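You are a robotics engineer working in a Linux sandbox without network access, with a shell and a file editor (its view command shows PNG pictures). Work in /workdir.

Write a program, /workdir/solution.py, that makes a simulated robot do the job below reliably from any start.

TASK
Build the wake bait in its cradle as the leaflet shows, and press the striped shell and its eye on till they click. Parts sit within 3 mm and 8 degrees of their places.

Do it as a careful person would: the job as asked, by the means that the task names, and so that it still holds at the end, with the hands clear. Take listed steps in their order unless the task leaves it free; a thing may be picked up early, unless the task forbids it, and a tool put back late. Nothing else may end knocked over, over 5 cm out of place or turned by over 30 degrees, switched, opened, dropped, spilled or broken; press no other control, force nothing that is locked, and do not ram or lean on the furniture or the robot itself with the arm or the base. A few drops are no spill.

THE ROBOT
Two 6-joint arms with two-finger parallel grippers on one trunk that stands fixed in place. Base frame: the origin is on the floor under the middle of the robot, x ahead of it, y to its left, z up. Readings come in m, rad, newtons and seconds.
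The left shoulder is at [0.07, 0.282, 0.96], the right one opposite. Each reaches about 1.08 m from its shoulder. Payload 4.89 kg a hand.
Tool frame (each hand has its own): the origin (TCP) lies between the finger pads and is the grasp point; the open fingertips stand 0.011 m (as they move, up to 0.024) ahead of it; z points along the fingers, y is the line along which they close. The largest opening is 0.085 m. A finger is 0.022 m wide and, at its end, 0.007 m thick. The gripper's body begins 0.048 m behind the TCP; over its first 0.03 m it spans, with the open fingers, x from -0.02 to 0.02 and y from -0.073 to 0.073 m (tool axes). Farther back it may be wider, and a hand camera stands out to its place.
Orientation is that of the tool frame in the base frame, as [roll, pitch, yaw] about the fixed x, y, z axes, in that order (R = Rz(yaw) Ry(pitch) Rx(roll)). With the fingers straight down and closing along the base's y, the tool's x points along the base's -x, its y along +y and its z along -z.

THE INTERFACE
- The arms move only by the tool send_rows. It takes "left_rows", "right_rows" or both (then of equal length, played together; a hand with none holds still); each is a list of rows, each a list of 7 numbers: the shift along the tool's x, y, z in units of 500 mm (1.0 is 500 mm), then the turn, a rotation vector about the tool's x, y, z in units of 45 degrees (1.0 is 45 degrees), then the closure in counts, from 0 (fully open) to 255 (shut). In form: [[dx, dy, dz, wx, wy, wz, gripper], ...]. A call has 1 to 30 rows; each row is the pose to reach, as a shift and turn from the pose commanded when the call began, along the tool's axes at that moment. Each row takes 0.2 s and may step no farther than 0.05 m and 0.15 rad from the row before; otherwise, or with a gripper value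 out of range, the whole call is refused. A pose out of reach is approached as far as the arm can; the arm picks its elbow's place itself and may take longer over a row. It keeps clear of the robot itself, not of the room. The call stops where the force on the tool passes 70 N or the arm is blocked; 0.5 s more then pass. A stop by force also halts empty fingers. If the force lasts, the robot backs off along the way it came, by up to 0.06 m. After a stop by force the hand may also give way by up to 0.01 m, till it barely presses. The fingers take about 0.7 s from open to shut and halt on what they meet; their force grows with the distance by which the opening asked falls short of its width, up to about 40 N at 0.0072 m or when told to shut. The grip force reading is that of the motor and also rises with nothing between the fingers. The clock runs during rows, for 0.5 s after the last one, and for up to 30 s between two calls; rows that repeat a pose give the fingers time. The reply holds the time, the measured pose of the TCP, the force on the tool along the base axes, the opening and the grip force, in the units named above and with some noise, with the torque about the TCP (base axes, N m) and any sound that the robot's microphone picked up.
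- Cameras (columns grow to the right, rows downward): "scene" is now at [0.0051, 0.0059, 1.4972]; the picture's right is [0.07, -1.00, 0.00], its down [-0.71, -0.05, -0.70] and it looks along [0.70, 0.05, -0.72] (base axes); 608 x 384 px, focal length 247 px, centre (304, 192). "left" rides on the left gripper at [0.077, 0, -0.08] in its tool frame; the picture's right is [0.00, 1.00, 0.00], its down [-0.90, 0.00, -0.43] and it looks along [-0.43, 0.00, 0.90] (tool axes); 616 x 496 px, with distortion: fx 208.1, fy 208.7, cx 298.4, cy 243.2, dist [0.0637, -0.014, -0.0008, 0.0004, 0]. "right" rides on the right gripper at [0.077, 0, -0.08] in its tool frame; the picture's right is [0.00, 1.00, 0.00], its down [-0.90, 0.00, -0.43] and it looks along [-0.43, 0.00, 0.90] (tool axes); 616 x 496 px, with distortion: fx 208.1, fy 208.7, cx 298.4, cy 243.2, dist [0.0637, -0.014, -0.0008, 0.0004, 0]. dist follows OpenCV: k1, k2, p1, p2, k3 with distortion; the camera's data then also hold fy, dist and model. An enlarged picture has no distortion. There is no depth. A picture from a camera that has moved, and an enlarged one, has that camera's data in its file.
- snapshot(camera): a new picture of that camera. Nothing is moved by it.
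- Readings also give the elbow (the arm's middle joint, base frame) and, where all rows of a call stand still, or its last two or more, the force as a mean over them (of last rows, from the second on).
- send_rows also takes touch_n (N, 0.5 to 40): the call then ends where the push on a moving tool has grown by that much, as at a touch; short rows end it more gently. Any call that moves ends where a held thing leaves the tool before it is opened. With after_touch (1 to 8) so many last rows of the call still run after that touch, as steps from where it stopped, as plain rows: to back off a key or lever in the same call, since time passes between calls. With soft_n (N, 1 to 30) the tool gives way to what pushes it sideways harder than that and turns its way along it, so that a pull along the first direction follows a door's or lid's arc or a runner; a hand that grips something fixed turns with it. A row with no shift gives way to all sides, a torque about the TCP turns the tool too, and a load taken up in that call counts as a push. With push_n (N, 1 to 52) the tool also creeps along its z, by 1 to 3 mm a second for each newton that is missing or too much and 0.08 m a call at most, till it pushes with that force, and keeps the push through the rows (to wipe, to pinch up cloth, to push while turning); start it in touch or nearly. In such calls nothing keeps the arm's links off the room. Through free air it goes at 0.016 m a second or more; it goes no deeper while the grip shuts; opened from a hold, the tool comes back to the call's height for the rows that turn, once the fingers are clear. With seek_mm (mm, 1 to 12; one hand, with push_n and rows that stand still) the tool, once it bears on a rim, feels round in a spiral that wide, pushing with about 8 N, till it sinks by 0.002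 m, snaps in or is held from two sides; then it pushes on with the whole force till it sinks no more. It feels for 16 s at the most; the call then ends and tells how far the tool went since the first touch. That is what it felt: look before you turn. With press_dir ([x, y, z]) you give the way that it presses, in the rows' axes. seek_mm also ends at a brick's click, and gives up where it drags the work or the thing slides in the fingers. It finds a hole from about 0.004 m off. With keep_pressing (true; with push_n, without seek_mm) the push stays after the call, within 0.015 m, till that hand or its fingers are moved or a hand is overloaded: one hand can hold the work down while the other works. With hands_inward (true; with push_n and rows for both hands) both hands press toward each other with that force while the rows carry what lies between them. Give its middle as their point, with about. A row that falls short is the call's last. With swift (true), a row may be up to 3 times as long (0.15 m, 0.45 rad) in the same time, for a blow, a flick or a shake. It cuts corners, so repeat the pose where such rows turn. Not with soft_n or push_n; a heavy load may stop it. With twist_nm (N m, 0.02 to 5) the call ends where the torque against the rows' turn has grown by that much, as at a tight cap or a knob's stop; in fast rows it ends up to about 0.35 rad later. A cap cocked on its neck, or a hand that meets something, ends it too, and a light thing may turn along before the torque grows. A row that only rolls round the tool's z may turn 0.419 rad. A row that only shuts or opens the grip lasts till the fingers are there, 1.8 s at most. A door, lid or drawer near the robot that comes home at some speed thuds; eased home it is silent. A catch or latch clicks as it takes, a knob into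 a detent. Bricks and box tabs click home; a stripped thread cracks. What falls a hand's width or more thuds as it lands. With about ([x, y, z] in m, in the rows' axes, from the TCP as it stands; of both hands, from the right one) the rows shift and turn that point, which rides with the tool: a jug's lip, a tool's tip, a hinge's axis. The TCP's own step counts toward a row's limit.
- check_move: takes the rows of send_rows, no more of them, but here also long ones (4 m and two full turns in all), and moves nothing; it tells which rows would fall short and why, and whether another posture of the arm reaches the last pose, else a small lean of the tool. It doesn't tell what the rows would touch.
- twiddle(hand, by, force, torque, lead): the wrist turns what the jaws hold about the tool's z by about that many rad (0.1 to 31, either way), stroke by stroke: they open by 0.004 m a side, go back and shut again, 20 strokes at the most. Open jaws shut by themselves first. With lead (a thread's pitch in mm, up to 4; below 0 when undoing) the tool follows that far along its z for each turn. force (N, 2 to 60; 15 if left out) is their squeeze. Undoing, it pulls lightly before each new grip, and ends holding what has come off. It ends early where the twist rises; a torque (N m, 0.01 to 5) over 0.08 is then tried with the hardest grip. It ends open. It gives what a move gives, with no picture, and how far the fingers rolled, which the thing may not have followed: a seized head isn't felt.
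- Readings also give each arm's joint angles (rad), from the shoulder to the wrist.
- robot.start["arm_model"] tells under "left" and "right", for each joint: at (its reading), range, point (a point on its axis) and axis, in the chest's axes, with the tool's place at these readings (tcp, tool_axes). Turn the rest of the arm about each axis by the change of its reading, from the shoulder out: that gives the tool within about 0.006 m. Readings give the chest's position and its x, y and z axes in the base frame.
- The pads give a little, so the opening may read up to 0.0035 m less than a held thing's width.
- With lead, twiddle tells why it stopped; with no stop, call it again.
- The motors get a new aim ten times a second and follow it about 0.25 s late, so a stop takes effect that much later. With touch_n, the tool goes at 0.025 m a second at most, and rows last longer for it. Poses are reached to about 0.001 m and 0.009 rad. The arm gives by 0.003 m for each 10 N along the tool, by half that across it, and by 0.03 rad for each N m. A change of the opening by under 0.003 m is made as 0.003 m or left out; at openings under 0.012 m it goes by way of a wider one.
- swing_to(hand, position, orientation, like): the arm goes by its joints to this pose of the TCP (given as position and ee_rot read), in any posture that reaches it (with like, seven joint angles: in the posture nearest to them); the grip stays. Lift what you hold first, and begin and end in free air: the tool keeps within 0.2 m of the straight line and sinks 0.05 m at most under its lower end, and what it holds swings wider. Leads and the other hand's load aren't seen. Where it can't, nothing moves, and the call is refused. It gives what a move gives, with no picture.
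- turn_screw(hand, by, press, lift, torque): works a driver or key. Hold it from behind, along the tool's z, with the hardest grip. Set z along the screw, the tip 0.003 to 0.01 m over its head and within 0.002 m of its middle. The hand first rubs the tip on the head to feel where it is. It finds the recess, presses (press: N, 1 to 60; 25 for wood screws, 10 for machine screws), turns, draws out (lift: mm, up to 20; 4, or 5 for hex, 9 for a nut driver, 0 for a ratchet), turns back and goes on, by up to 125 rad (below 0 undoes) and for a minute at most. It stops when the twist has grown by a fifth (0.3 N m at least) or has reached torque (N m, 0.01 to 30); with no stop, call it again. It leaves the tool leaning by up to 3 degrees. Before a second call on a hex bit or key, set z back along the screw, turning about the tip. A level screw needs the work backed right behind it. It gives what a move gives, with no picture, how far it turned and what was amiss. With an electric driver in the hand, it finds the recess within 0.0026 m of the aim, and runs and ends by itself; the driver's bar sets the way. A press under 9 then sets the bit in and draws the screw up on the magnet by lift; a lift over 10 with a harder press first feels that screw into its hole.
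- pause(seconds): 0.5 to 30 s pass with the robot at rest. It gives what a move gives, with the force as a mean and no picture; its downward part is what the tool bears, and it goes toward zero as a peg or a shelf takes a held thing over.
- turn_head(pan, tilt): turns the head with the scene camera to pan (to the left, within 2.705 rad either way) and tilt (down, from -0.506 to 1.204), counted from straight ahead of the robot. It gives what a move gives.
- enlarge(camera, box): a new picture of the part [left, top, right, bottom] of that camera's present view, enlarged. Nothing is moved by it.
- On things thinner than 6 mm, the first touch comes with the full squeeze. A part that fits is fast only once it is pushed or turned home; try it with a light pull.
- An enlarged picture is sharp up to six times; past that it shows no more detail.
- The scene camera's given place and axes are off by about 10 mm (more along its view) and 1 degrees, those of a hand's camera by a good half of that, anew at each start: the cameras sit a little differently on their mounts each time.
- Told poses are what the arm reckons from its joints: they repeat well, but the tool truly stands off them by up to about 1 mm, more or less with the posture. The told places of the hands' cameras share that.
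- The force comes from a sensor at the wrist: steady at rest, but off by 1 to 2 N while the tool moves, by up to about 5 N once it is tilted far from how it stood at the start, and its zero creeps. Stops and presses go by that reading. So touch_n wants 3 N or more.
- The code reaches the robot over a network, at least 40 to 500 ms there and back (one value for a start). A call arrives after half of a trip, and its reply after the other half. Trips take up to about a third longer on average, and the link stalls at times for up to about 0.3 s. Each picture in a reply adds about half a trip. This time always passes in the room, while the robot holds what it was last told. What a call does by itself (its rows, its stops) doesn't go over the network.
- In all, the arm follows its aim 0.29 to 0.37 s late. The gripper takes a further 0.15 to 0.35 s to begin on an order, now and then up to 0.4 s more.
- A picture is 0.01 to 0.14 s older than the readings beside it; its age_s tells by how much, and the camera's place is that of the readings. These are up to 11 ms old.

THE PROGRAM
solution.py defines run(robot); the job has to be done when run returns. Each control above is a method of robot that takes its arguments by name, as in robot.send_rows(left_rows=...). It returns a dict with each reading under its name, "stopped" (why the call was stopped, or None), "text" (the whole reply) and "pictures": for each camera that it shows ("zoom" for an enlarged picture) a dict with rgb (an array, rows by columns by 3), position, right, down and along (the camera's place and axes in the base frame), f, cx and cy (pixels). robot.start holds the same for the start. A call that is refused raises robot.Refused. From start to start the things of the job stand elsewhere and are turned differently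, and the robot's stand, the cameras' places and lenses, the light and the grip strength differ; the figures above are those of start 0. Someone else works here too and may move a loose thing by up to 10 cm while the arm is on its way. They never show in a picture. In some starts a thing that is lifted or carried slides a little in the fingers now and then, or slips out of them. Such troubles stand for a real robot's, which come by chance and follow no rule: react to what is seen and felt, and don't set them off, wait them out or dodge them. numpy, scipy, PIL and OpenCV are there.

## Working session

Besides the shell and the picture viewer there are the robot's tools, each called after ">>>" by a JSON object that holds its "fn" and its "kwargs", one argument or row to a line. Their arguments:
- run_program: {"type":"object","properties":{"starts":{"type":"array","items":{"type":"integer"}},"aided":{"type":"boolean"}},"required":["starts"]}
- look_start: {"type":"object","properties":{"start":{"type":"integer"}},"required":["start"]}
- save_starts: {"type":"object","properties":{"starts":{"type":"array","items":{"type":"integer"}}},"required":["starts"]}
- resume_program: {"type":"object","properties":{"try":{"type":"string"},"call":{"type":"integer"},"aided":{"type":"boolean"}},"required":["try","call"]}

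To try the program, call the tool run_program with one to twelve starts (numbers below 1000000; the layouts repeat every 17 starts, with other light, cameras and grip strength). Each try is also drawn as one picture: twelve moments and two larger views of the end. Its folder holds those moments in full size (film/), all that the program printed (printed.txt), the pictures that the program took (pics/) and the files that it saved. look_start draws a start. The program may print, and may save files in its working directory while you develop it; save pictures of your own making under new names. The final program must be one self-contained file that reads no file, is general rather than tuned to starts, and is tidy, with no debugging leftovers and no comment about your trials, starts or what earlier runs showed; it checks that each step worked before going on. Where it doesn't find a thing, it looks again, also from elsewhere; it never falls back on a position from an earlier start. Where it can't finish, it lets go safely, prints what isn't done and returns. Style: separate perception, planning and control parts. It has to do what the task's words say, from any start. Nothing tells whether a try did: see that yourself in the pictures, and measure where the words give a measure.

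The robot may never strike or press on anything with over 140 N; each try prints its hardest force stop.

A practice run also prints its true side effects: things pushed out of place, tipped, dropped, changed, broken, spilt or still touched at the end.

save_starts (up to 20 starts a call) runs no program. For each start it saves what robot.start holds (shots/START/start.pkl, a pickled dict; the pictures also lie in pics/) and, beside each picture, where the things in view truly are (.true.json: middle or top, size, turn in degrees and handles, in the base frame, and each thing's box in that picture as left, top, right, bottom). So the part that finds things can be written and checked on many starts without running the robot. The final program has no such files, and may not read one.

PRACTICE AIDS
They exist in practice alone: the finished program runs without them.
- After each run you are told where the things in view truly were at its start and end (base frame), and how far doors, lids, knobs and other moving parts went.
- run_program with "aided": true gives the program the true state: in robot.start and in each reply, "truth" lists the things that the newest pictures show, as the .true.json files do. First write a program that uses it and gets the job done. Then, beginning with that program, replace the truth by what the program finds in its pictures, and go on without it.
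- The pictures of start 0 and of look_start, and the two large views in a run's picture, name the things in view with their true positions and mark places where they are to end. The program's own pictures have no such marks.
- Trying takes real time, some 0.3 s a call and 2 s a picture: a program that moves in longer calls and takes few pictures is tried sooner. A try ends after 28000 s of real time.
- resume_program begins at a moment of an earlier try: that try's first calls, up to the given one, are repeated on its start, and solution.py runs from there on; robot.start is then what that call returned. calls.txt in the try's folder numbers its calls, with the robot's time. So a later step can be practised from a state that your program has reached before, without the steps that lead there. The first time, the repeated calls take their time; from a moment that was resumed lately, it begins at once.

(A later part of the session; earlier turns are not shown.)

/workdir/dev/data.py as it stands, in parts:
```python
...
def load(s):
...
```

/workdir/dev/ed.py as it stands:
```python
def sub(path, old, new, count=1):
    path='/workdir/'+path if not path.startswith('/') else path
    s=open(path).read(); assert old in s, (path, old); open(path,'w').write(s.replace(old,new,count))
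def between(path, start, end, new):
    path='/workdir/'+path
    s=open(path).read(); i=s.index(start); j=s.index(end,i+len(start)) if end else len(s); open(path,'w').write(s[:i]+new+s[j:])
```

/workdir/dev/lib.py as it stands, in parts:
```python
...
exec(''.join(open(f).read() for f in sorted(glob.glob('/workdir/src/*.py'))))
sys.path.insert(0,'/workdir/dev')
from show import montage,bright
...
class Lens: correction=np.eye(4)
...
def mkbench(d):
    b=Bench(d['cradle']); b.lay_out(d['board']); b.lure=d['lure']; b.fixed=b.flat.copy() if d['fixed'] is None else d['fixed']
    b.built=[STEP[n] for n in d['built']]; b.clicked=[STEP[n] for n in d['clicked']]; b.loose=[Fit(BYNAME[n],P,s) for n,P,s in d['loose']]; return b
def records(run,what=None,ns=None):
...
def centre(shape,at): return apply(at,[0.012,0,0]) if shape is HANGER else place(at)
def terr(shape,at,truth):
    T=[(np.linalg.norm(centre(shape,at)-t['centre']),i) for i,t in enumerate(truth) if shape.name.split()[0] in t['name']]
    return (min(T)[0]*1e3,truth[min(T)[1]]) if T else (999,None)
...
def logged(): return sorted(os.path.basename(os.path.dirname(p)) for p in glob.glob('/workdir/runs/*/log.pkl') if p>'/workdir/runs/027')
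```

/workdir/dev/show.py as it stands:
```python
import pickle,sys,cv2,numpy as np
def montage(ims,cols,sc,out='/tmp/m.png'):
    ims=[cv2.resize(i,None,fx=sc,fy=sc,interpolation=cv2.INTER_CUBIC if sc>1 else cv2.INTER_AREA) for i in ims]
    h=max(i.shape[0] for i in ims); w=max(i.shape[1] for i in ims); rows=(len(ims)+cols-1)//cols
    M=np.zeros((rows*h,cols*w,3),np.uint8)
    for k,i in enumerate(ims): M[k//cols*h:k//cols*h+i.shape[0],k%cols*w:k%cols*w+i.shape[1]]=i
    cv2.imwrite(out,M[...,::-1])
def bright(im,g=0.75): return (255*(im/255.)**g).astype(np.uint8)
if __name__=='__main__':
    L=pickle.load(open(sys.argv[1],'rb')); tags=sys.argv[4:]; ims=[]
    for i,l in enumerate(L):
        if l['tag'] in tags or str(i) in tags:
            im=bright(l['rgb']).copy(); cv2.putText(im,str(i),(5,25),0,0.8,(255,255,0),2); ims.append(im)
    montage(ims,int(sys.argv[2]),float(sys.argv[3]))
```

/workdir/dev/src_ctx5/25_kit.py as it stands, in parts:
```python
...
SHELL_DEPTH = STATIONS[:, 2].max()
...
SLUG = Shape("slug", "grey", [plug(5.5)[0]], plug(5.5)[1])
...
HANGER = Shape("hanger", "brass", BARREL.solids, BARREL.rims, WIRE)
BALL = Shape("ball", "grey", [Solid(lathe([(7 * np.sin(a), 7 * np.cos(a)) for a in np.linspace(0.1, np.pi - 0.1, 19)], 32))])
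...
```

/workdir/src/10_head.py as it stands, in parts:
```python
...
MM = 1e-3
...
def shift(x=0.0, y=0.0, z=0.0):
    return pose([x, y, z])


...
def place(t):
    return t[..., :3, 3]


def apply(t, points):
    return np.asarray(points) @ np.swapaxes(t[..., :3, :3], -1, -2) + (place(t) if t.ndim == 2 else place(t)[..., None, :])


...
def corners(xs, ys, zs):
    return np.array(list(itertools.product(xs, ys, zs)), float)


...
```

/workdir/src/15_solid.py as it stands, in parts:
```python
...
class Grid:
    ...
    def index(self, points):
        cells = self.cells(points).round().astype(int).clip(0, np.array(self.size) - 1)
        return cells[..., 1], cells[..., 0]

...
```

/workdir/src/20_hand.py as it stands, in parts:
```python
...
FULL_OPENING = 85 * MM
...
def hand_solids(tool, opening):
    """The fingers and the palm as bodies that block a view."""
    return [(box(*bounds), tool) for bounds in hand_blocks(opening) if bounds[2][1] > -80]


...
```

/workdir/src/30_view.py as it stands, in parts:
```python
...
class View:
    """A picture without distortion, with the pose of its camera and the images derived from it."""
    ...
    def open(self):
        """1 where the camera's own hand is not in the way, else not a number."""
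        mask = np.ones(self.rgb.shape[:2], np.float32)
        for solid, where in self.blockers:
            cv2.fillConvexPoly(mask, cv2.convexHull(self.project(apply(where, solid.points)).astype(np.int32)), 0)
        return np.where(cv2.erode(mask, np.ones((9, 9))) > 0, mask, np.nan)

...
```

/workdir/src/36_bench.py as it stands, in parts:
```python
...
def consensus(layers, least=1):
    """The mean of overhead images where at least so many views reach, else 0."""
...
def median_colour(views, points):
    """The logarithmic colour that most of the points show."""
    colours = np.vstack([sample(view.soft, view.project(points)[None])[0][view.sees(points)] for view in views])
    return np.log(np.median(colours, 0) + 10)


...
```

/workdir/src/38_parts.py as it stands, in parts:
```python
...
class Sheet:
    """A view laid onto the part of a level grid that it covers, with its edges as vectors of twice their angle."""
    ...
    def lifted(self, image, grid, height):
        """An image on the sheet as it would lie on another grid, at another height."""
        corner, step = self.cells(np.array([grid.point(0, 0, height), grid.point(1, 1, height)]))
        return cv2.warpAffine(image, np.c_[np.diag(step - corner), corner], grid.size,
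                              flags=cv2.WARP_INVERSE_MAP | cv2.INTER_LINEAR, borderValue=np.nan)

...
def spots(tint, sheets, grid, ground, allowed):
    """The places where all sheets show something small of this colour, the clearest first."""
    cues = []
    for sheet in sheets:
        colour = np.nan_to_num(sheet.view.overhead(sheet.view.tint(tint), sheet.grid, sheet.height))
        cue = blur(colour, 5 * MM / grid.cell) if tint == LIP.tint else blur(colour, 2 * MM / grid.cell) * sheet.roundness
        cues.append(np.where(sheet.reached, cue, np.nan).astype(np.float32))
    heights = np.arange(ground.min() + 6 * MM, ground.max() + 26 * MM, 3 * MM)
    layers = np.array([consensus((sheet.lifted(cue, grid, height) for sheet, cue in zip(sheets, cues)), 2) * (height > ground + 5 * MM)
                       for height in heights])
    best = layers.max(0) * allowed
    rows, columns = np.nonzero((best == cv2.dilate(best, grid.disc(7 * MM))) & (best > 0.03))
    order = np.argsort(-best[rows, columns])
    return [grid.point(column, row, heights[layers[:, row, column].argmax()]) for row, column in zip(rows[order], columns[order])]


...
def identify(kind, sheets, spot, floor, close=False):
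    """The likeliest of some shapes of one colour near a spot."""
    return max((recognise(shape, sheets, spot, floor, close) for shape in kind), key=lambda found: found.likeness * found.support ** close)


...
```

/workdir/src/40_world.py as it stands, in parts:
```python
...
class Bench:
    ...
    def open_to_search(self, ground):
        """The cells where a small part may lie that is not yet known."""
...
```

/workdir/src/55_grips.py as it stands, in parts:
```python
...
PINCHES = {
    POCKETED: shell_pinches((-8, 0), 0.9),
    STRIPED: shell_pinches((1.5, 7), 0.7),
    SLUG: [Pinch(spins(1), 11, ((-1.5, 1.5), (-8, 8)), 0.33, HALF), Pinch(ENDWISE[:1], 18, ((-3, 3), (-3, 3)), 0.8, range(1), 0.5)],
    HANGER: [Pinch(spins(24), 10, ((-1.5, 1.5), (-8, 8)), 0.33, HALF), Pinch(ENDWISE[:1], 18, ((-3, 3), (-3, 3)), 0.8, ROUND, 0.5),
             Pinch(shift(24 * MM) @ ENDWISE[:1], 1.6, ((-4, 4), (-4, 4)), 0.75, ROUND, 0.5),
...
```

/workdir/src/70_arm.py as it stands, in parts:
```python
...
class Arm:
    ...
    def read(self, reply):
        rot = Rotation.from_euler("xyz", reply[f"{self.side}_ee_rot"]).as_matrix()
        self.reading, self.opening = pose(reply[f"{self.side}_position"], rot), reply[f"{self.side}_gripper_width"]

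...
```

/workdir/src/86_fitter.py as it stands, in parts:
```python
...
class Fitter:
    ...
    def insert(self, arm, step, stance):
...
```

```bash
cd /workdir; cat >> dev/lib.py <<'E'
OLD=[0,2,3,5,6,7,8,10,11,13,16]
def old(s):
    import json
    d=pickle.load(open(f'/workdir/runs/{"024" if s!=8 else "023"}_start{s}/out.pkl','rb')); R=pickle.load(open('/workdir/dev/recal.pkl','rb'))[s]; L=[]
    for (c,b),c2 in zip(d['lens'],R[1]): l=Lens(); l.correction=c2; l.board_colour=b; L.append(l)
    def mk(l):
        c=l['told']; v=View(dict(l,position=c[:3,3],right=c[:3,0],down=c[:3,1],along=c[:3,2]),L[l['lens']],hand_solids(l['tool'],FULL_OPENING)); v.tool=l['tool']; return v
    V=[mk(l) for l in d['survey']]
    c,bo,fx,LL=pickle.load(open(f'/workdir/dev/bench{s}.pkl','rb'))
    pts=apply(bo,corners(np.linspace(-.16,.16,17),np.linspace(-.27,.27,28),(0,)))
    for l in L: l.board_colour=median_colour([v for v in V if v.lens is l],pts)
    th={}
    for cam in ('scene','right','left'):
        for t in json.load(open(f'/workdir/shots/{s}/pics/000_{cam}.true.json'))['things']: th[(t['name'],tuple(t['centre']))]=t
    T=list(th.values()); bench=dict(cradle=c,board=bo,lure=c@shift(z=SHELL_DEPTH),fixed=fx,built=[],clicked=[],loose=[(n,P,1) for n,P in LL if 'shell' in n])
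    out=[dict(what='sweep',run=f'old{s}',n=0,views=V,truth=T,bench=dict(bench,loose=[]),after=bench)]
    for i,(t,ls) in enumerate(d['close']):
        sh=[x for x in PINCHES if x.name in t['name']][0]; spot=np.array(t['centre'])
        if sh is HANGER:
            P=[P for n,P in LL if n=='hanger' and np.linalg.norm(centre(HANGER,P)-spot)<0.008]
            spot=place(P[0]) if P else spot
        out.append(dict(what='close',run=f'old{s}',n=i,views=[mk(l) for l in ls],truth=T,bench=bench,kind=sh,spot=spot))
    return out
def everything(what):
    for s in OLD: yield from (r for r in old(s) if r['what'] in what)
    for run in logged(): yield from records(run,what)
E
python3 - <<'E'
import sys; sys.path.insert(0,'/workdir/dev')
from ed import *
sub('src/38_parts.py','''consensus((sheet.lifted(cue, grid, height) for sheet, cue in zip(sheets, cues)), 2) * (height > ground + 5 * MM)
                       for height in heights])''','''consensus((sheet.lifted(cue, grid, height) for sheet, cue in zip(sheets, cues)), 2)
                       * (abs(height - ground - 15 * MM) < 10 * MM) for height in heights])''')
E
cat > /tmp/s.py <<'E'
exec(open('/workdir/dev/lib.py').read())
if len(sys.argv)>2: exec(open(sys.argv[2]).read())
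part=int(sys.argv[1])
for k,r in enumerate(everything(['sweep'])):
    if k%2!=part: continue
    b=mkbench(r['after']); V=r['views']; t0=time.time()
    sheets,ground=lay_sheets(V,b.grid,b.board[2,3]) if 'lay_sheets' in globals() else [Sheet(v,b.grid,b.board[2,3]+10*MM) for v in V],b.ground()
    S=spots('grey',sheets,b.grid,ground,b.open_to_search(ground))
    T=[t for t in r['truth'] if ('slug' in t['name'] or 'rattle' in t['name']) and t['centre'][2]<0.775]
    rk=[]
    for t in T:
        d=np.array([np.linalg.norm((s-t['centre'])[:2]) for s in S]); rk.append(int(np.argmax(d<0.009)) if (d<0.009).any() else -1)
    res=[]
    for i in sorted(set(range(min(25,len(S))))|set(x for x in rk if x>=0)):
        f=identify((SLUG,BALL),sheets,S[i],ground[b.grid.index(S[i])]); e,t=terr(f.shape,f.pose,r['truth']); res.append((f.likeness*f.support,f,e,i))
    res.sort(key=lambda x:-x[0])
    print(r['run'],r['n'],len(S),'%.0fs'%(time.time()-t0),'ranks',sorted(rk),'\n    ',' '.join(('%s%.2f*%.2f#%d'%(f.shape.name[0].upper() if e<5 else f.shape.name[0],f.likeness,f.support,i))+('' if e<5 else '(%d,%d)'%tuple(place(f.pose)[:2]*1e3)) for s,f,e,i in res[:11]),flush=True)
E
python3 /tmp/s.py 0 > /tmp/s0.txt & python3 /tmp/s.py 1 > /tmp/s1.txt; wait; cat /tmp/s0.txt /tmp/s1.txt
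```

```text
old0 0 121 6s ranks [0, 1, 3, 6, 7, 27] 
     B0.54*0.59#0 S0.41*0.75#7 S0.42*0.69#6 B0.38*0.71#3 B0.45*0.51#1 s0.35*0.60#12(637,24) S0.40*0.48#27 b0.27*0.66#19(638,71) b0.30*0.48#8(914,-200) b0.29*0.50#16(663,-177) b0.36*0.36#15(781,211)
old3 0 96 6s ranks [0, 1, 2, 3, 6, 67] 
     S0.40*0.74#6 B0.49*0.52#0 B0.42*0.60#2 s0.33*0.75#12(640,21) S0.35*0.66#67 s0.31*0.68#10(640,65) B0.50*0.40#1 s0.24*0.66#15(638,9) s0.16*0.82#8(640,-14) b0.22*0.51#9(742,-36) s0.31*0.31#3(634,272)
old6 0 130 6s ranks [0, 1, 2, 3, 5, 7] 
     B0.49*0.69#1 B0.51*0.67#0 S0.42*0.70#3 S0.40*0.73#5 S0.39*0.72#7 B0.45*0.50#2 s0.23*0.78#20(688,-14) s0.18*0.71#15(688,65) s0.25*0.48#19(881,-6) b0.31*0.33#4(951,153) b0.23*0.42#18(811,112)
old8 0 138 7s ranks [0, 1, 2, 12, 47, 57] 
     S0.38*0.86#57 S0.38*0.83#47 B0.46*0.60#0 S0.36*0.73#12 B0.46*0.52#2 B0.51*0.46#1 s0.28*0.67#15(689,166) s0.28*0.52#11(695,-59) s0.26*0.52#20(689,127) s0.19*0.67#24(689,109) b0.30*0.42#16(867,-120)
old11 0 111 6s ranks [-1, 0, 1, 2, 3, 7] 
     B0.53*0.61#1 B0.42*0.67#3 S0.42*0.67#2 S0.39*0.65#7 B0.50*0.50#0 s0.28*0.74#12(640,72) s0.29*0.66#14(640,103) s0.33*0.55#8(830,77) s0.22*0.77#16(640,71) b0.21*0.53#9(641,120) b0.31*0.33#23(763,162)
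old16 0 110 6s ranks [0, 1, 2, 3, 4, 7] 
     B0.51*0.63#1 B0.49*0.63#2 B0.49*0.62#0 S0.34*0.63#11 S0.36*0.59#7 s0.23*0.68#12(738,66) b0.29*0.49#17(957,-226) b0.37*0.36#3(761,82) b0.27*0.32#6(1001,154) s0.25*0.34#21(860,-218) b0.33*0.26#4(758,241)
027_start2 71 127 6s ranks [0, 1, 2, 5, 9, 14] 
     B0.54*0.67#0 S0.44*0.82#14 S0.47*0.74#5 B0.52*0.67#1 B0.48*0.66#2 S0.44*0.68#9 s0.25*0.82#20(689,-13) b0.37*0.54#10(811,-43) s0.27*0.67#17(689,65) s0.24*0.71#15(689,25) b0.28*0.46#8(908,162)
027_start4 309 124 7s ranks [0, 1, 2, 9, 12, 58] 
     B0.53*0.74#0 B0.43*0.73#2 B0.49*0.61#1 S0.36*0.67#58 s0.32*0.72#10(689,115) S0.36*0.62#9 s0.32*0.69#6(687,75) b0.24*0.60#22(688,104) s0.18*0.76#7(689,36) b0.18*0.62#8(688,63) b0.29*0.37#21(867,-169)
027_start4 489 105 7s ranks [0, 1, 2, 43] 
     B0.50*0.71#0 B0.49*0.64#2 B0.47*0.57#1 S0.37*0.68#43 s0.28*0.73#14(689,115) s0.32*0.61#6(689,77) s0.33*0.47#5(782,84) s0.25*0.62#9(687,60) b0.43*0.35#15(779,96) b0.21*0.51#7(690,39) b0.23*0.41#4(779,70)
027_start4 664 112 7s ranks [0, 1, 2, 58] 
     B0.48*0.64#2 B0.47*0.61#1 B0.50*0.52#0 S0.37*0.68#58 s0.32*0.74#6(689,71) s0.29*0.72#14(689,115) b0.41*0.43#12(779,96) b0.25*0.65#9(688,64) s0.23*0.70#19(689,104) s0.34*0.43#5(783,84) b0.31*0.41#17(867,-170)
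old2 0 115 5s ranks [0, 1, 2, 3, 7, 16] 
     B0.55*0.72#0 S0.43*0.79#16 S0.47*0.72#3 S0.46*0.70#7 B0.46*0.68#1 B0.44*0.65#2 b0.38*0.49#4(915,179) b0.37*0.46#22(905,159) b0.32*0.45#11(865,-107) b0.32*0.44#8(989,29) b0.34*0.41#18(812,111)
old5 0 135 5s ranks [0, 1, 2, 3, 4, 5] 
     B0.49*0.71#1 B0.51*0.67#0 S0.43*0.67#4 B0.45*0.63#2 S0.40*0.67#3 S0.38*0.69#5 s0.28*0.77#13(691,70) s0.28*0.76#14(691,70) s0.33*0.56#8(841,290) s0.34*0.51#10(809,161) s0.31*0.54#16(822,-115)
old7 0 122 6s ranks [0, 1, 2, 4, 6, 37] 
     S0.44*0.77#4 S0.43*0.74#37 B0.43*0.64#1 B0.45*0.58#2 B0.49*0.53#0 S0.35*0.73#6 b0.27*0.66#18(638,69) s0.20*0.84#14(637,20) s0.30*0.55#10(831,-205) s0.29*0.46#20(816,-68) s0.17*0.74#16(637,20)
old10 0 134 6s ranks [0, 1, 2, 3, 4, 5] 
     S0.45*0.74#5 S0.44*0.72#4 B0.51*0.55#1 S0.45*0.59#3 s0.32*0.84#7(639,71) B0.49*0.53#2 B0.49*0.52#0 s0.28*0.81#19(638,83) s0.31*0.51#13(830,-12) b0.24*0.63#16(638,39) s0.21*0.63#21(638,115)
old13 0 138 6s ranks [0, 1, 2, 3, 4, 23] 
     B0.51*0.76#0 B0.48*0.77#2 S0.44*0.75#3 S0.42*0.71#4 B0.51*0.52#1 s0.32*0.76#6(638,22) s0.32*0.56#13(720,-164) s0.30*0.58#24(815,-62) b0.24*0.67#23(637,13) b0.36*0.42#15(677,208) b0.26*0.54#10(893,-201)
027_start10 70 124 6s ranks [0, 1, 2, 3, 4, 7] 
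     B0.52*0.64#1 S0.43*0.75#7 S0.44*0.70#3 S0.39*0.68#4 B0.44*0.58#2 s0.25*0.80#15(638,59) B0.48*0.42#0 s0.23*0.79#8(638,71) b0.29*0.52#23(640,120) s0.28*0.53#18(860,-184) s0.30*0.49#12(830,-10)
027_start4 71 119 6s ranks [0, 1, 2, 8, 15, 17] 
     B0.52*0.67#0 B0.53*0.66#1 S0.40*0.76#8 B0.47*0.62#2 S0.36*0.67#17 s0.32*0.70#6(689,72) b0.34*0.52#5(739,-128) b0.30*0.58#12(690,118) s0.27*0.62#11(687,60) s0.17*0.82#9(689,34) s0.20*0.55#21(693,100)
027_start4 387 108 7s ranks [0, 1, 2, 9, 94] 
     B0.42*0.70#2 B0.49*0.57#1 s0.33*0.79#13(688,71) B0.46*0.56#0 S0.37*0.69#9 S0.37*0.53#94 s0.24*0.78#7(688,36) s0.28*0.67#14(689,116) s0.29*0.64#20(688,59) b0.25*0.66#17(688,64) b0.27*0.52#22(776,100)
027_start4 620 122 8s ranks [0, 1, 3, 54] 
     B0.54*0.77#1 B0.48*0.62#3 B0.54*0.51#0 S0.34*0.72#54 s0.23*0.71#24(688,84) s0.26*0.59#10(688,71) b0.40*0.36#13(778,99) s0.20*0.61#15(689,68) b0.23*0.48#9(691,120) b0.35*0.29#5(780,84) b0.28*0.35#20(775,70)
027_start4 724 112 7s ranks [0, 1, 2, 63] 
     B0.41*0.68#0 B0.40*0.66#2 B0.43*0.60#1 s0.34*0.58#8(688,76) S0.37*0.49#63 s0.28*0.64#11(689,116) s0.34*0.45#5(783,84) b0.24*0.53#6(690,39) b0.21*0.58#10(688,63) b0.30*0.39#20(867,-170) b0.21*0.54#16(689,111)
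```

```bash
cd /workdir; ls; wc -l src/*.py; ls dev; ls tries 2>/dev/null | tail -20; nproc
```

```text
dev
pics
runs
shots
solution.py
src
start0
   146 src/10_head.py
    76 src/15_solid.py
    66 src/20_hand.py
   129 src/25_kit.py
   126 src/30_view.py
   151 src/34_fit.py
    68 src/36_bench.py
   166 src/38_parts.py
   144 src/40_world.py
   159 src/50_kin.py
   150 src/55_grips.py
   247 src/58_routes.py
   124 src/70_arm.py
    51 src/80_crew.py
   200 src/82_survey.py
   181 src/86_fitter.py
   112 src/90_job.py
  2296 total
base0.py
base1.py
bench0.pkl
bench10.pkl
bench11.pkl
bench13.pkl
bench16.pkl
bench2.pkl
bench3.pkl
bench5.pkl
bench6.pkl
bench7.pkl
bench8.pkl
benches.py
boards.pkl
build.py
c1.py
caldata.pkl
close0.pkl
close10.pkl
close11.pkl
close13.pkl
close16.pkl
close2.pkl
close3.pkl
close5.pkl
close6.pkl
close7.pkl
close8.pkl
data.py
e1.py
e2.py
e3.py
ed.py
fits.py
fl.py
harvest.py
lib.py
meas.py
mkbench.py
mont.py
off.py
old_src
recal.pkl
recal.py
record.py
replay.py
show.py
src_ctx4
src_ctx5
state1.pkl
trace.py
truths.py
v.py
wrap.py
x0.py
x1.py
x10.py
x11.py
x12.py
x2.py
x3.py
x4.py
x5.py
x6.py
x7.py
x8.py
x9.py
y1.py
2
```

```bash
cd /workdir; cat src/10_head.py src/15_solid.py src/20_hand.py src/25_kit.py
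```

```text
"""Build the wake bait in its cradle, in the order of the leaflet.

The file has five parts: geometry and the kit's measures, perception, planning, control, and the job.
Lengths are in metres; a pose is a 4x4 matrix in the base frame unless its name says otherwise.
"""
import collections
import contextlib
import functools
import itertools
from dataclasses import dataclass, replace

import cv2
import numpy as np
from scipy import ndimage
from scipy.linalg import block_diag
from scipy.optimize import least_squares
from scipy.spatial import ConvexHull, cKDTree
from scipy.spatial.transform import Rotation

# ======================================================================================
# Geometry
# ======================================================================================

MM = 1e-3
X, Y, Z = np.eye(3)


class Trouble(Exception):
    """A step did not work."""


class Surprise(Trouble):
    """The bench is not as it was last seen."""


def unit(v):
    v = np.asarray(v, float)
    return v / np.maximum(np.linalg.norm(v, axis=-1, keepdims=True), 1e-12)


def pose(p=(0, 0, 0), rot=np.eye(3)):
    p, rot = np.asarray(p, float), np.asarray(rot, float)
    out = np.zeros(np.broadcast_shapes(p.shape[:-1], rot.shape[:-2]) + (4, 4))
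    out[..., :3, :3], out[..., :3, 3], out[..., 3, 3] = rot, p, 1
    return out


def shift(x=0.0, y=0.0, z=0.0):
    return pose([x, y, z])


def turn(axis, angle=1.0):
    vec = np.asarray(angle, float)[..., None] * np.asarray(axis, float)
    return pose(rot=Rotation.from_rotvec(vec.reshape(-1, 3)).as_matrix().reshape(vec.shape + (3,)))


def inv(t):
    return np.linalg.inv(t)


def place(t):
    return t[..., :3, 3]


def apply(t, points):
    return np.asarray(points) @ np.swapaxes(t[..., :3, :3], -1, -2) + (place(t) if t.ndim == 2 else place(t)[..., None, :])


def rotvec(t):
    return Rotation.from_matrix(t[..., :3, :3]).as_rotvec()


def heading(t):
    return np.arctan2(t[..., 1, 0], t[..., 0, 0])


def level(t):
    """The pose with its tilt taken out."""
    return pose(place(t), turn(Z, heading(t))[:3, :3])


def distance(a, b):
    return np.linalg.norm(place(a) - place(b), axis=-1)


def angle_between(a, b):
    return np.arccos(np.clip((unit(a) * unit(b)).sum(-1), -1, 1))


def swing(a, b):
    """The least turn that takes direction a to direction b."""
    return turn(unit(np.cross(a, b)), angle_between(a, b))


def nudged(t, step):
    """The pose shifted by step[:3] and turned about its own origin by step[3:], along the outer axes."""
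    return pose(place(t) + step[:3], (turn(step[3:]) @ t)[:3, :3])


def slanted(azimuth, angle):
    """The direction that lies at an angle from straight up, toward an azimuth."""
    return np.array([np.sin(angle) * np.cos(azimuth), np.sin(angle) * np.sin(azimuth), np.cos(angle)])


def wrap(angle):
    return (angle + np.pi) % (2 * np.pi) - np.pi


def circle(radius, centre=(0, 0, 0), n=40):
    a = np.arange(n) * 2 * np.pi / n
    return np.c_[radius * np.cos(a), radius * np.sin(a), 0 * a] + centre


def tilts(rings):
    """No turn, then rings of turns about level axes, each ring given as (angle, count)."""
    return turn(np.vstack([0 * X, *(circle(angle, n=count) for angle, count in rings)]))


def spins(count):
    return turn(Z, np.arange(count) * 2 * np.pi / count)


def pairs(first, second):
    """Every product of a pose from the first stack and one from the second."""
    return (first[:, None] @ second[None]).reshape(-1, 4, 4)


def lathe(profile, n=40):
    return np.vstack([circle(r * MM, (0, 0, z * MM), n) for r, z in profile])


def corners(xs, ys, zs):
    return np.array(list(itertools.product(xs, ys, zs)), float)


def trace(loop, step):
    """Evenly spaced points along a closed polygon, with their directions."""
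    sides = np.roll(loop, -1, 0) - loop
    ends = np.cumsum(np.linalg.norm(sides, axis=1))
    count = max(8, int(ends[-1] / step))
    s = (np.arange(count) + 0.5) * ends[-1] / count
    i = np.searchsorted(ends, s)
    along = unit(sides[i])
    return loop[i] + sides[i] - along * (ends[i] - s)[:, None], along


class Solid:
    """A convex body, given by its corner points."""

    def __init__(self, points):
        hull = ConvexHull(points)
        self.points = points[hull.vertices]
        self.planes = np.unique(hull.equations.round(6), axis=0)
        self.middle = self.points.mean(0)

    def silhouette(self, viewpoint):
        """The corner points on its outline, anticlockwise as seen from the viewpoint."""
        back = unit(viewpoint - self.middle)
        u = unit(np.cross(back, np.eye(3)[np.argmin(abs(back))]))
        rays = viewpoint - self.points
        flat = np.c_[rays @ u, rays @ np.cross(back, u)] / (rays @ back)[:, None]
        return self.points[cv2.convexHull(flat.astype(np.float32) * 1000, returnPoints=False)[:, 0]]

    def hides(self, points, viewpoint, margin=0.0):
        """Which points have this body, grown by the margin, between them and the viewpoint."""
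        normals = self.planes[:, :3]
        start = points @ normals.T + self.planes[:, 3] - margin
        rate = (viewpoint - points) @ normals.T
        crossing = -start / np.where(abs(rate) < 1e-12, 1e-12, rate)
        enter = np.where(rate < 0, crossing, 0).max(1).clip(0)
        leave = np.where(rate >= 0, crossing, 1).min(1)
        return enter < leave

    def roof(self, at, grid):
        """The cells under this body at a pose, and the height of its top over each."""
        rows, columns = np.nonzero(grid.footprint(apply(at, self.points)))
        planes = self.planes @ inv(at)
        planes = planes[planes[:, 2] > 0.05]
        flat = grid.corner + grid.cell * np.c_[columns, rows]
        return (rows, columns), (-(flat @ planes[:, :2].T + planes[:, 3]) / planes[:, 2]).min(1)


def box(xs, ys, zs):
    """A block from its bounds in millimetres."""
    return Solid(corners(xs, ys, zs) * MM)


class Grid:
    """Square cells over the bench. An image on it has x along its columns and y along its rows."""

    def __init__(self, centre, half, cell):
        self.corner, self.cell = np.asarray(centre[:2]) - half, cell
        self.size = tuple(int(n) + 1 for n in np.broadcast_to(2 * np.asarray(half) / cell, 2).round())

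    def cells(self, points):
        return (points[..., :2] - self.corner) / self.cell

    def index(self, points):
        cells = self.cells(points).round().astype(int).clip(0, np.array(self.size) - 1)
        return cells[..., 1], cells[..., 0]

    def point(self, column, row, height):
        return np.r_[self.corner + self.cell * np.array([column, row]), height]

    def around(self, mask):
        """The part of the grid that holds some cells; the whole grid if there are none."""
        column, row, *size = cv2.boundingRect(mask.astype(np.uint8))
        half = (np.array(size) - 1) * self.cell / 2
        return Grid(self.point(column, row, 0)[:2] + half, half, self.cell) if min(size) > 1 else self

    def disc(self, radius):
        n = np.arange(-int(radius / self.cell + 0.01), int(radius / self.cell + 0.01) + 1)
        return (np.hypot(n, n[:, None]) <= radius / self.cell + 0.3).astype(np.uint8)

    def footprint(self, points, margin=0.0):
        """The cells under the convex hull of some points."""
        mask = np.zeros(self.size[::-1], np.uint8)
        hull = cv2.convexHull(self.cells(points).astype(np.float32))
        cv2.fillConvexPoly(mask, (hull * 16).round().astype(np.int32), 1, shift=4)
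        return cv2.dilate(mask, self.disc(margin)) > 0


# ======================================================================================
# Measures of the hand
# ======================================================================================

FULL_OPENING = 85 * MM
DOWN = pose(rot=np.diag([-1.0, 1.0, -1.0]))
WRIST_BULGE = np.vstack([circle(0.06, n=12), circle(0.042, -0.042 * Z, 8), -0.06 * Z])


def tool_turn(yaw, lean=0.0):
    """Fingers down with the camera toward the robot, then leant (above 0 lifts the camera) and yawed."""
    return turn(Z, yaw) @ turn(Y, lean) @ DOWN


def tip_reach(opening):
    """How far the fingertips stand ahead of the tool's origin."""
    return np.sqrt(0.057 ** 2 - (opening / 2 - 0.006) ** 2) - 0.0327


def hand_blocks(opening, swept_to=None):
    """Bounds in millimetres of the blocks that enclose the hand; the pads may sweep to a smaller opening."""
    gap, tip = opening / 2 / MM, tip_reach(opening) / MM
    inner = gap if swept_to is None else swept_to / 2 / MM
    far = max(tip, tip_reach(2 * inner * MM) / MM)
    blocks = [((-20, 20), (-62, 62), (-100, -46)), ((-56, 38), (-38, 38), (-125, -82)),
              ((-40, 40), (-40, 40), (-190, -125)), ((60, 100), (-20, 20), (-120, -80))]
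    for s in (1, -1):
        blocks += [((-11, 11), (s * inner, s * (gap + 7.5)), (tip - 38, far)),
                   ((-7, 7), (s * (gap + 7), s * (gap + 13.5)), (tip - 38, tip - 6)),
                   ((-15, 15), (s * gap, s * (gap + 31)), (tip - 56, tip - 39)),
                   ((-20, 20), (s * gap, s * min(73, gap + 48)), (-80, tip - 56))]
    return blocks


def hand_solids(tool, opening):
    """The fingers and the palm as bodies that block a view."""
    return [(box(*bounds), tool) for bounds in hand_blocks(opening) if bounds[2][1] > -80]


@functools.lru_cache(maxsize=None)
def hand_points(opening_mm, sweep_mm=0):
    """Points all over the hand, and the berth that each needs because of their spacing."""
    points, berths = [], []
    for bounds in hand_blocks(opening_mm * MM, (opening_mm - sweep_mm) * MM):
        spacing, berth = (4, 0) if bounds[2][1] > -10 else (13, 5)
        lattice = corners(*(np.linspace(low, high, int(np.ceil(abs(high - low) / spacing)) + 1) for low, high in bounds))
        points.append(lattice[np.any([np.isin(lattice[:, i], bounds[i]) for i in range(3)], 0)])
        berths += [berth] * len(points[-1])
    return np.vstack(points) * MM, np.array(berths) * MM


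def fingertips(width, opening):
    """Points on the ends of the fingers, shut to a width and opened; for arrays of both."""
    width, opening = np.broadcast_arrays(width, opening)
    edges = [(width / 2, tip_reach(width)), (opening / 2 + 3.5 * MM, tip_reach(opening)),
             (opening / 2 + 7.5 * MM, tip_reach(opening)), (width / 2 + 7.5 * MM, tip_reach(width))]
    return np.stack([np.stack([0 * y + x * MM, side * y, z], -1) for y, z in edges for side in (1, -1) for x in (-11, 0, 11)], -2)


def hand_hulls(width, opening):
    """Lower and upper corners of four boxes that hold the hand: pads, body, wrist and camera."""
    tip, half = tip_reach(width) / MM, opening / 2 / MM + 13.5
    return MM * np.array([[(-11, -half, tip - 39), (11, half, tip)], [(-20, -73, -100), (20, 73, tip - 39)],
                          [(-56, -40, -190), (40, 40, -82)], [(60, -20, -120), (100, 20, -80)]])


# ======================================================================================
# Measures of the kit
# ======================================================================================

@dataclass(eq=False)
class Shape:
    """What a camera can see of a thing: convex bodies, flat rims (loop, normal), and thin bright lines."""
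    name: str
    tint: str
    solids: list
    rims: tuple = ()
    lines: tuple = ()
    outlined: int = 1      # how many of the solids show their silhouette

    def bodies(self):
        """The solids, and the lines given some thickness."""
        return self.solids + [Solid((line[:, None] + corners(*[(-1, 1)] * 3) * WIRE_RADIUS).reshape(-1, 3)) for line in self.lines]

    def bulk(self):
        """Points all over it."""
        step = max(1.5 * MM, self.size / 40)
        loops = [body.silhouette(axis) for body in self.bodies for axis in (X, Y, Z)]
        return np.vstack([trace(loop, step)[0] for loop in loops] + [loop for loop in loops if len(loop) < 9])

    def size(self):
        return np.ptp(np.vstack([body.points for body in self.bodies]), axis=0).max()


def prism(profile, half_thickness):
    return Solid(np.array([(x, y, z) for y, z in profile for x in (-half_thickness, half_thickness)]) * MM)


def plug(radius):
    """Body and end faces of a chamfered cylinder 18 mm long."""
    body = Solid(lathe([(radius - 1, -9), (radius, -8), (radius, 8), (radius - 1, 9)]))
    return body, [(circle((radius - 1) * MM, s * 9 * MM * Z), s * Z) for s in (1, -1)]


def dome(side):
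    """A shell's outer body, above (1) or below (-1) its flat face."""
    a = np.linspace(0, np.pi, 17)
    across, up = np.sign(np.cos(a)) * abs(np.cos(a)) ** 0.6, np.sin(a).clip(0) ** 0.6
    return Solid(np.vstack([np.c_[0 * a + x, w * across, side * h * up] for x, w, h in STATIONS]))


# A shell's frame lies in its flat face, x toward the tail, y toward the back. Stations: x, half width, height.
STATIONS = MM * np.array([(-95, 6, 5), (-91, 12, 9), (-82, 18, 12.5), (-65, 23, 15.5), (-40, 26, 17.3),
                          (-10, 26.5, 17.5), (20, 25, 16.8), (50, 21, 15), (75, 16.5, 12.5), (95, 12, 10)])
OUTLINE = np.vstack([STATIONS * [1, -1, 0], STATIONS[::-1] * [1, 1, 0]])
SHELL_DEPTH = STATIONS[:, 2].max()
HANGER_SEATS = [shift(x * MM, y * MM) @ turn(Z, np.radians(wire))
                for x, y, wire in ((-78, 0, 180), (-46, -8.5, -90), (52, -4, -90), (78, 0, 0))]
SLUG_SEATS = [shift(x * MM, -8.5 * MM) for x in (-22, 2, 26)]
BALL_SEATS = [shift(x * MM, 10.5 * MM) for x in (-10, -34, 14)]
POCKETS = [circle(r * MM, place(seat)) for seats, r in ((HANGER_SEATS, 5.27), (SLUG_SEATS, 5.77), (BALL_SEATS, 7.56))
           for seat in seats]
PEGS = MM * np.array([(-87.5, 21.7, 0), (-87.5, -21.7, 0), (68, 23.2, 0), (68, -23.2, 0), (101, 0, 0)])
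SOCKET = np.array([-64, 7, 15.5]) * MM
PLATE_HEIGHT, BOARD_HEIGHT = 16 * MM, 8.5 * MM
USUAL_HEIGHT = 0.76                                     # of a bench: a first guess for the head's camera
FIXTURE_HEIGHT, CLUTTER_HEIGHT, LEAFLET_HEIGHT = 15 * MM, 85 * MM, 320 * MM

POCKETED = Shape("pocketed shell", "white", [dome(-1)], [(loop, Z) for loop in (OUTLINE, *POCKETS)], outlined=0)
STRIPED = Shape("striped shell", "paint", [dome(1)], [(circle(r * MM, SOCKET), Z) for r in (2.8, 6.9)])
BOARD_EDGE = corners((-0.17, 0.17), (-0.28, 0.28), (0,))[[0, 2, 3, 1]]
BOARD = Shape("board", "board", [Solid(np.vstack([BOARD_EDGE, BOARD_EDGE - BOARD_HEIGHT * Z]))], [(BOARD_EDGE, Z)], outlined=0)
CRADLE = Shape("cradle", "blue", [box((-120, 120), (-60, 60), (-16, 0))]
               + [Solid(lathe([(5, 0), (5, 13), (3, 15)], 16) + peg) for peg in PEGS], lines=(OUTLINE + 0.6 * MM * Z,), outlined=0)
PLATE = Shape("cradle", "blue", CRADLE.solids[:1], [(corners((-0.12, 0.12), (-0.06, 0.06), (0,))[[0, 2, 3, 1]], Z)], outlined=0)
EYE_SOCKET = Shape("socket", "paint", [Solid(lathe([(7, -1), (7, 0)]) + SOCKET)], STRIPED.rims, outlined=0)
SLUG = Shape("slug", "grey", [plug(5.5)[0]], plug(5.5)[1])
BARREL = Shape("hanger", "brass", [plug(5)[0]], plug(5)[1])
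WIRE_RADIUS = 0.8 * MM
WIRE = (np.array([(5.5, 0, 0), (19.5, 0, 0)]) * MM, circle(4.1 * MM, 24 * MM * X))
BARE_WIRE = Shape("hanger", "brass", BARREL.solids, lines=WIRE, outlined=0)
HANGER = Shape("hanger", "brass", BARREL.solids, BARREL.rims, WIRE)
BALL = Shape("ball", "grey", [Solid(lathe([(7 * np.sin(a), 7 * np.cos(a)) for a in np.linspace(0.1, np.pi - 0.1, 19)], 32))])
EYE = Shape("eye", "red", [Solid(lathe([(7, -2.15), (7, 2.95), (5.8, 5.1), (3.65, 6.45)])), Solid(lathe([(2.4, -6.5), (2.4, -2.15)], 20))],
            [(circle(3.65 * MM, 6.45 * MM * Z), Z), (circle(2.4 * MM, -6.5 * MM * Z), -Z)], outlined=2)
LIP = Shape("lip", "lime", [prism([(y, s * z) for y, z in side for s in (1, -1)], 1.5)
                            for side in (((-24, 11.5), (-19, 17.5), (-9, 17.5), (6, 8)), ((6, 7.5), (22.7, 7.5), (24, 6.2)))],
            outlined=2)
FLIPS = turn(X, [0, np.pi])
SYMMETRIES = {POCKETED: spins(1), STRIPED: spins(1), HANGER: FLIPS, SLUG: pairs(spins(24), FLIPS), EYE: spins(24),
              LIP: turn(Y, [0, np.pi]), BALL: pairs(tilts(((0.25, 8), (0.5, 12))), spins(24))}

SHELLS = (POCKETED, STRIPED)
AXES = {BALL: 0 * Z[None], SLUG: Z[None], EYE: Z[None]}     # the directions that count, for parts that are round
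LEADING_POINTS = {shape: MM * np.array(points) for shape, points in (
    (POCKETED, [(-85, 0, 0), (70, 0, 0)]), (STRIPED, [(-75, 0, 0), (70, 0, 0)]), (HANGER, [(0, 0, -9), (12, 0, 0)]),
    (SLUG, [(0, 0, -9)]), (BALL, [(0, 0, 0)]), (LIP, [(0, 8, -7.5), (0, 24, -7.5)]), (EYE, [(0, 0, -6.5)]))}


def askew(shape, first, second):
    """The angle by which two poses of a shape differ, its symmetries left aside."""
    axes, turns = AXES.get(shape, np.eye(3)), (inv(first) @ second @ SYMMETRIES[shape])[:, :3, :3]
    return np.linalg.norm(axes @ turns - axes, axis=2).max(1).min()


@dataclass(eq=False)
class Step:
    """One part of the lure, with its seat in the frame of the pocketed shell."""
    name: str
    shape: Shape
    seat: np.ndarray
    entry: float                # height over its seat at which it meets what it goes into
    sunk: float                 # height over its seat below which it is in
    drop: float = 0.0           # how far it may fall into its seat when let go
    floor: float = 0.0          # level in the shell's frame that the fingertips stay above
    crown: np.ndarray = None    # where it is pressed, in the shell's frame


STEPS = [
    Step("pocketed shell", POCKETED, shift(), 15 * MM, 3.5 * MM, floor=-SHELL_DEPTH),
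    *(Step(f"{name} hanger", HANGER, seat, 9 * MM, 5 * MM, 3 * MM)
      for name, seat in zip(("nose", "front belly", "rear belly", "tail"), HANGER_SEATS)),
    *(Step(f"{name} slug", SLUG, seat, 9 * MM, 5 * MM, 3 * MM) for name, seat in zip(("front", "middle", "rear"), SLUG_SEATS)),
    *(Step(f"{name} ball", BALL, shift(z=0.7 * MM) @ seat, 7 * MM, 6 * MM, 4.5 * MM)
      for name, seat in zip(("middle", "front", "rear"), BALL_SEATS)),
    Step("diving lip", LIP, shift(-63 * MM, -31.5 * MM, MM), 6.5 * MM, 2.5 * MM),
    Step("striped shell", STRIPED, shift(), 9 * MM, 2.5 * MM, crown=np.array([-10 * MM, 0, SHELL_DEPTH])),
    Step("eye", EYE, pose(SOCKET + 2.5 * MM * Z), 3 * MM, 1.2 * MM, floor=SOCKET[2] + 0.5 * MM, crown=SOCKET + 9 * MM * Z),
]
LOWER_SHELL, UPPER_SHELL = (step for step in STEPS if step.shape in (POCKETED, STRIPED))
```

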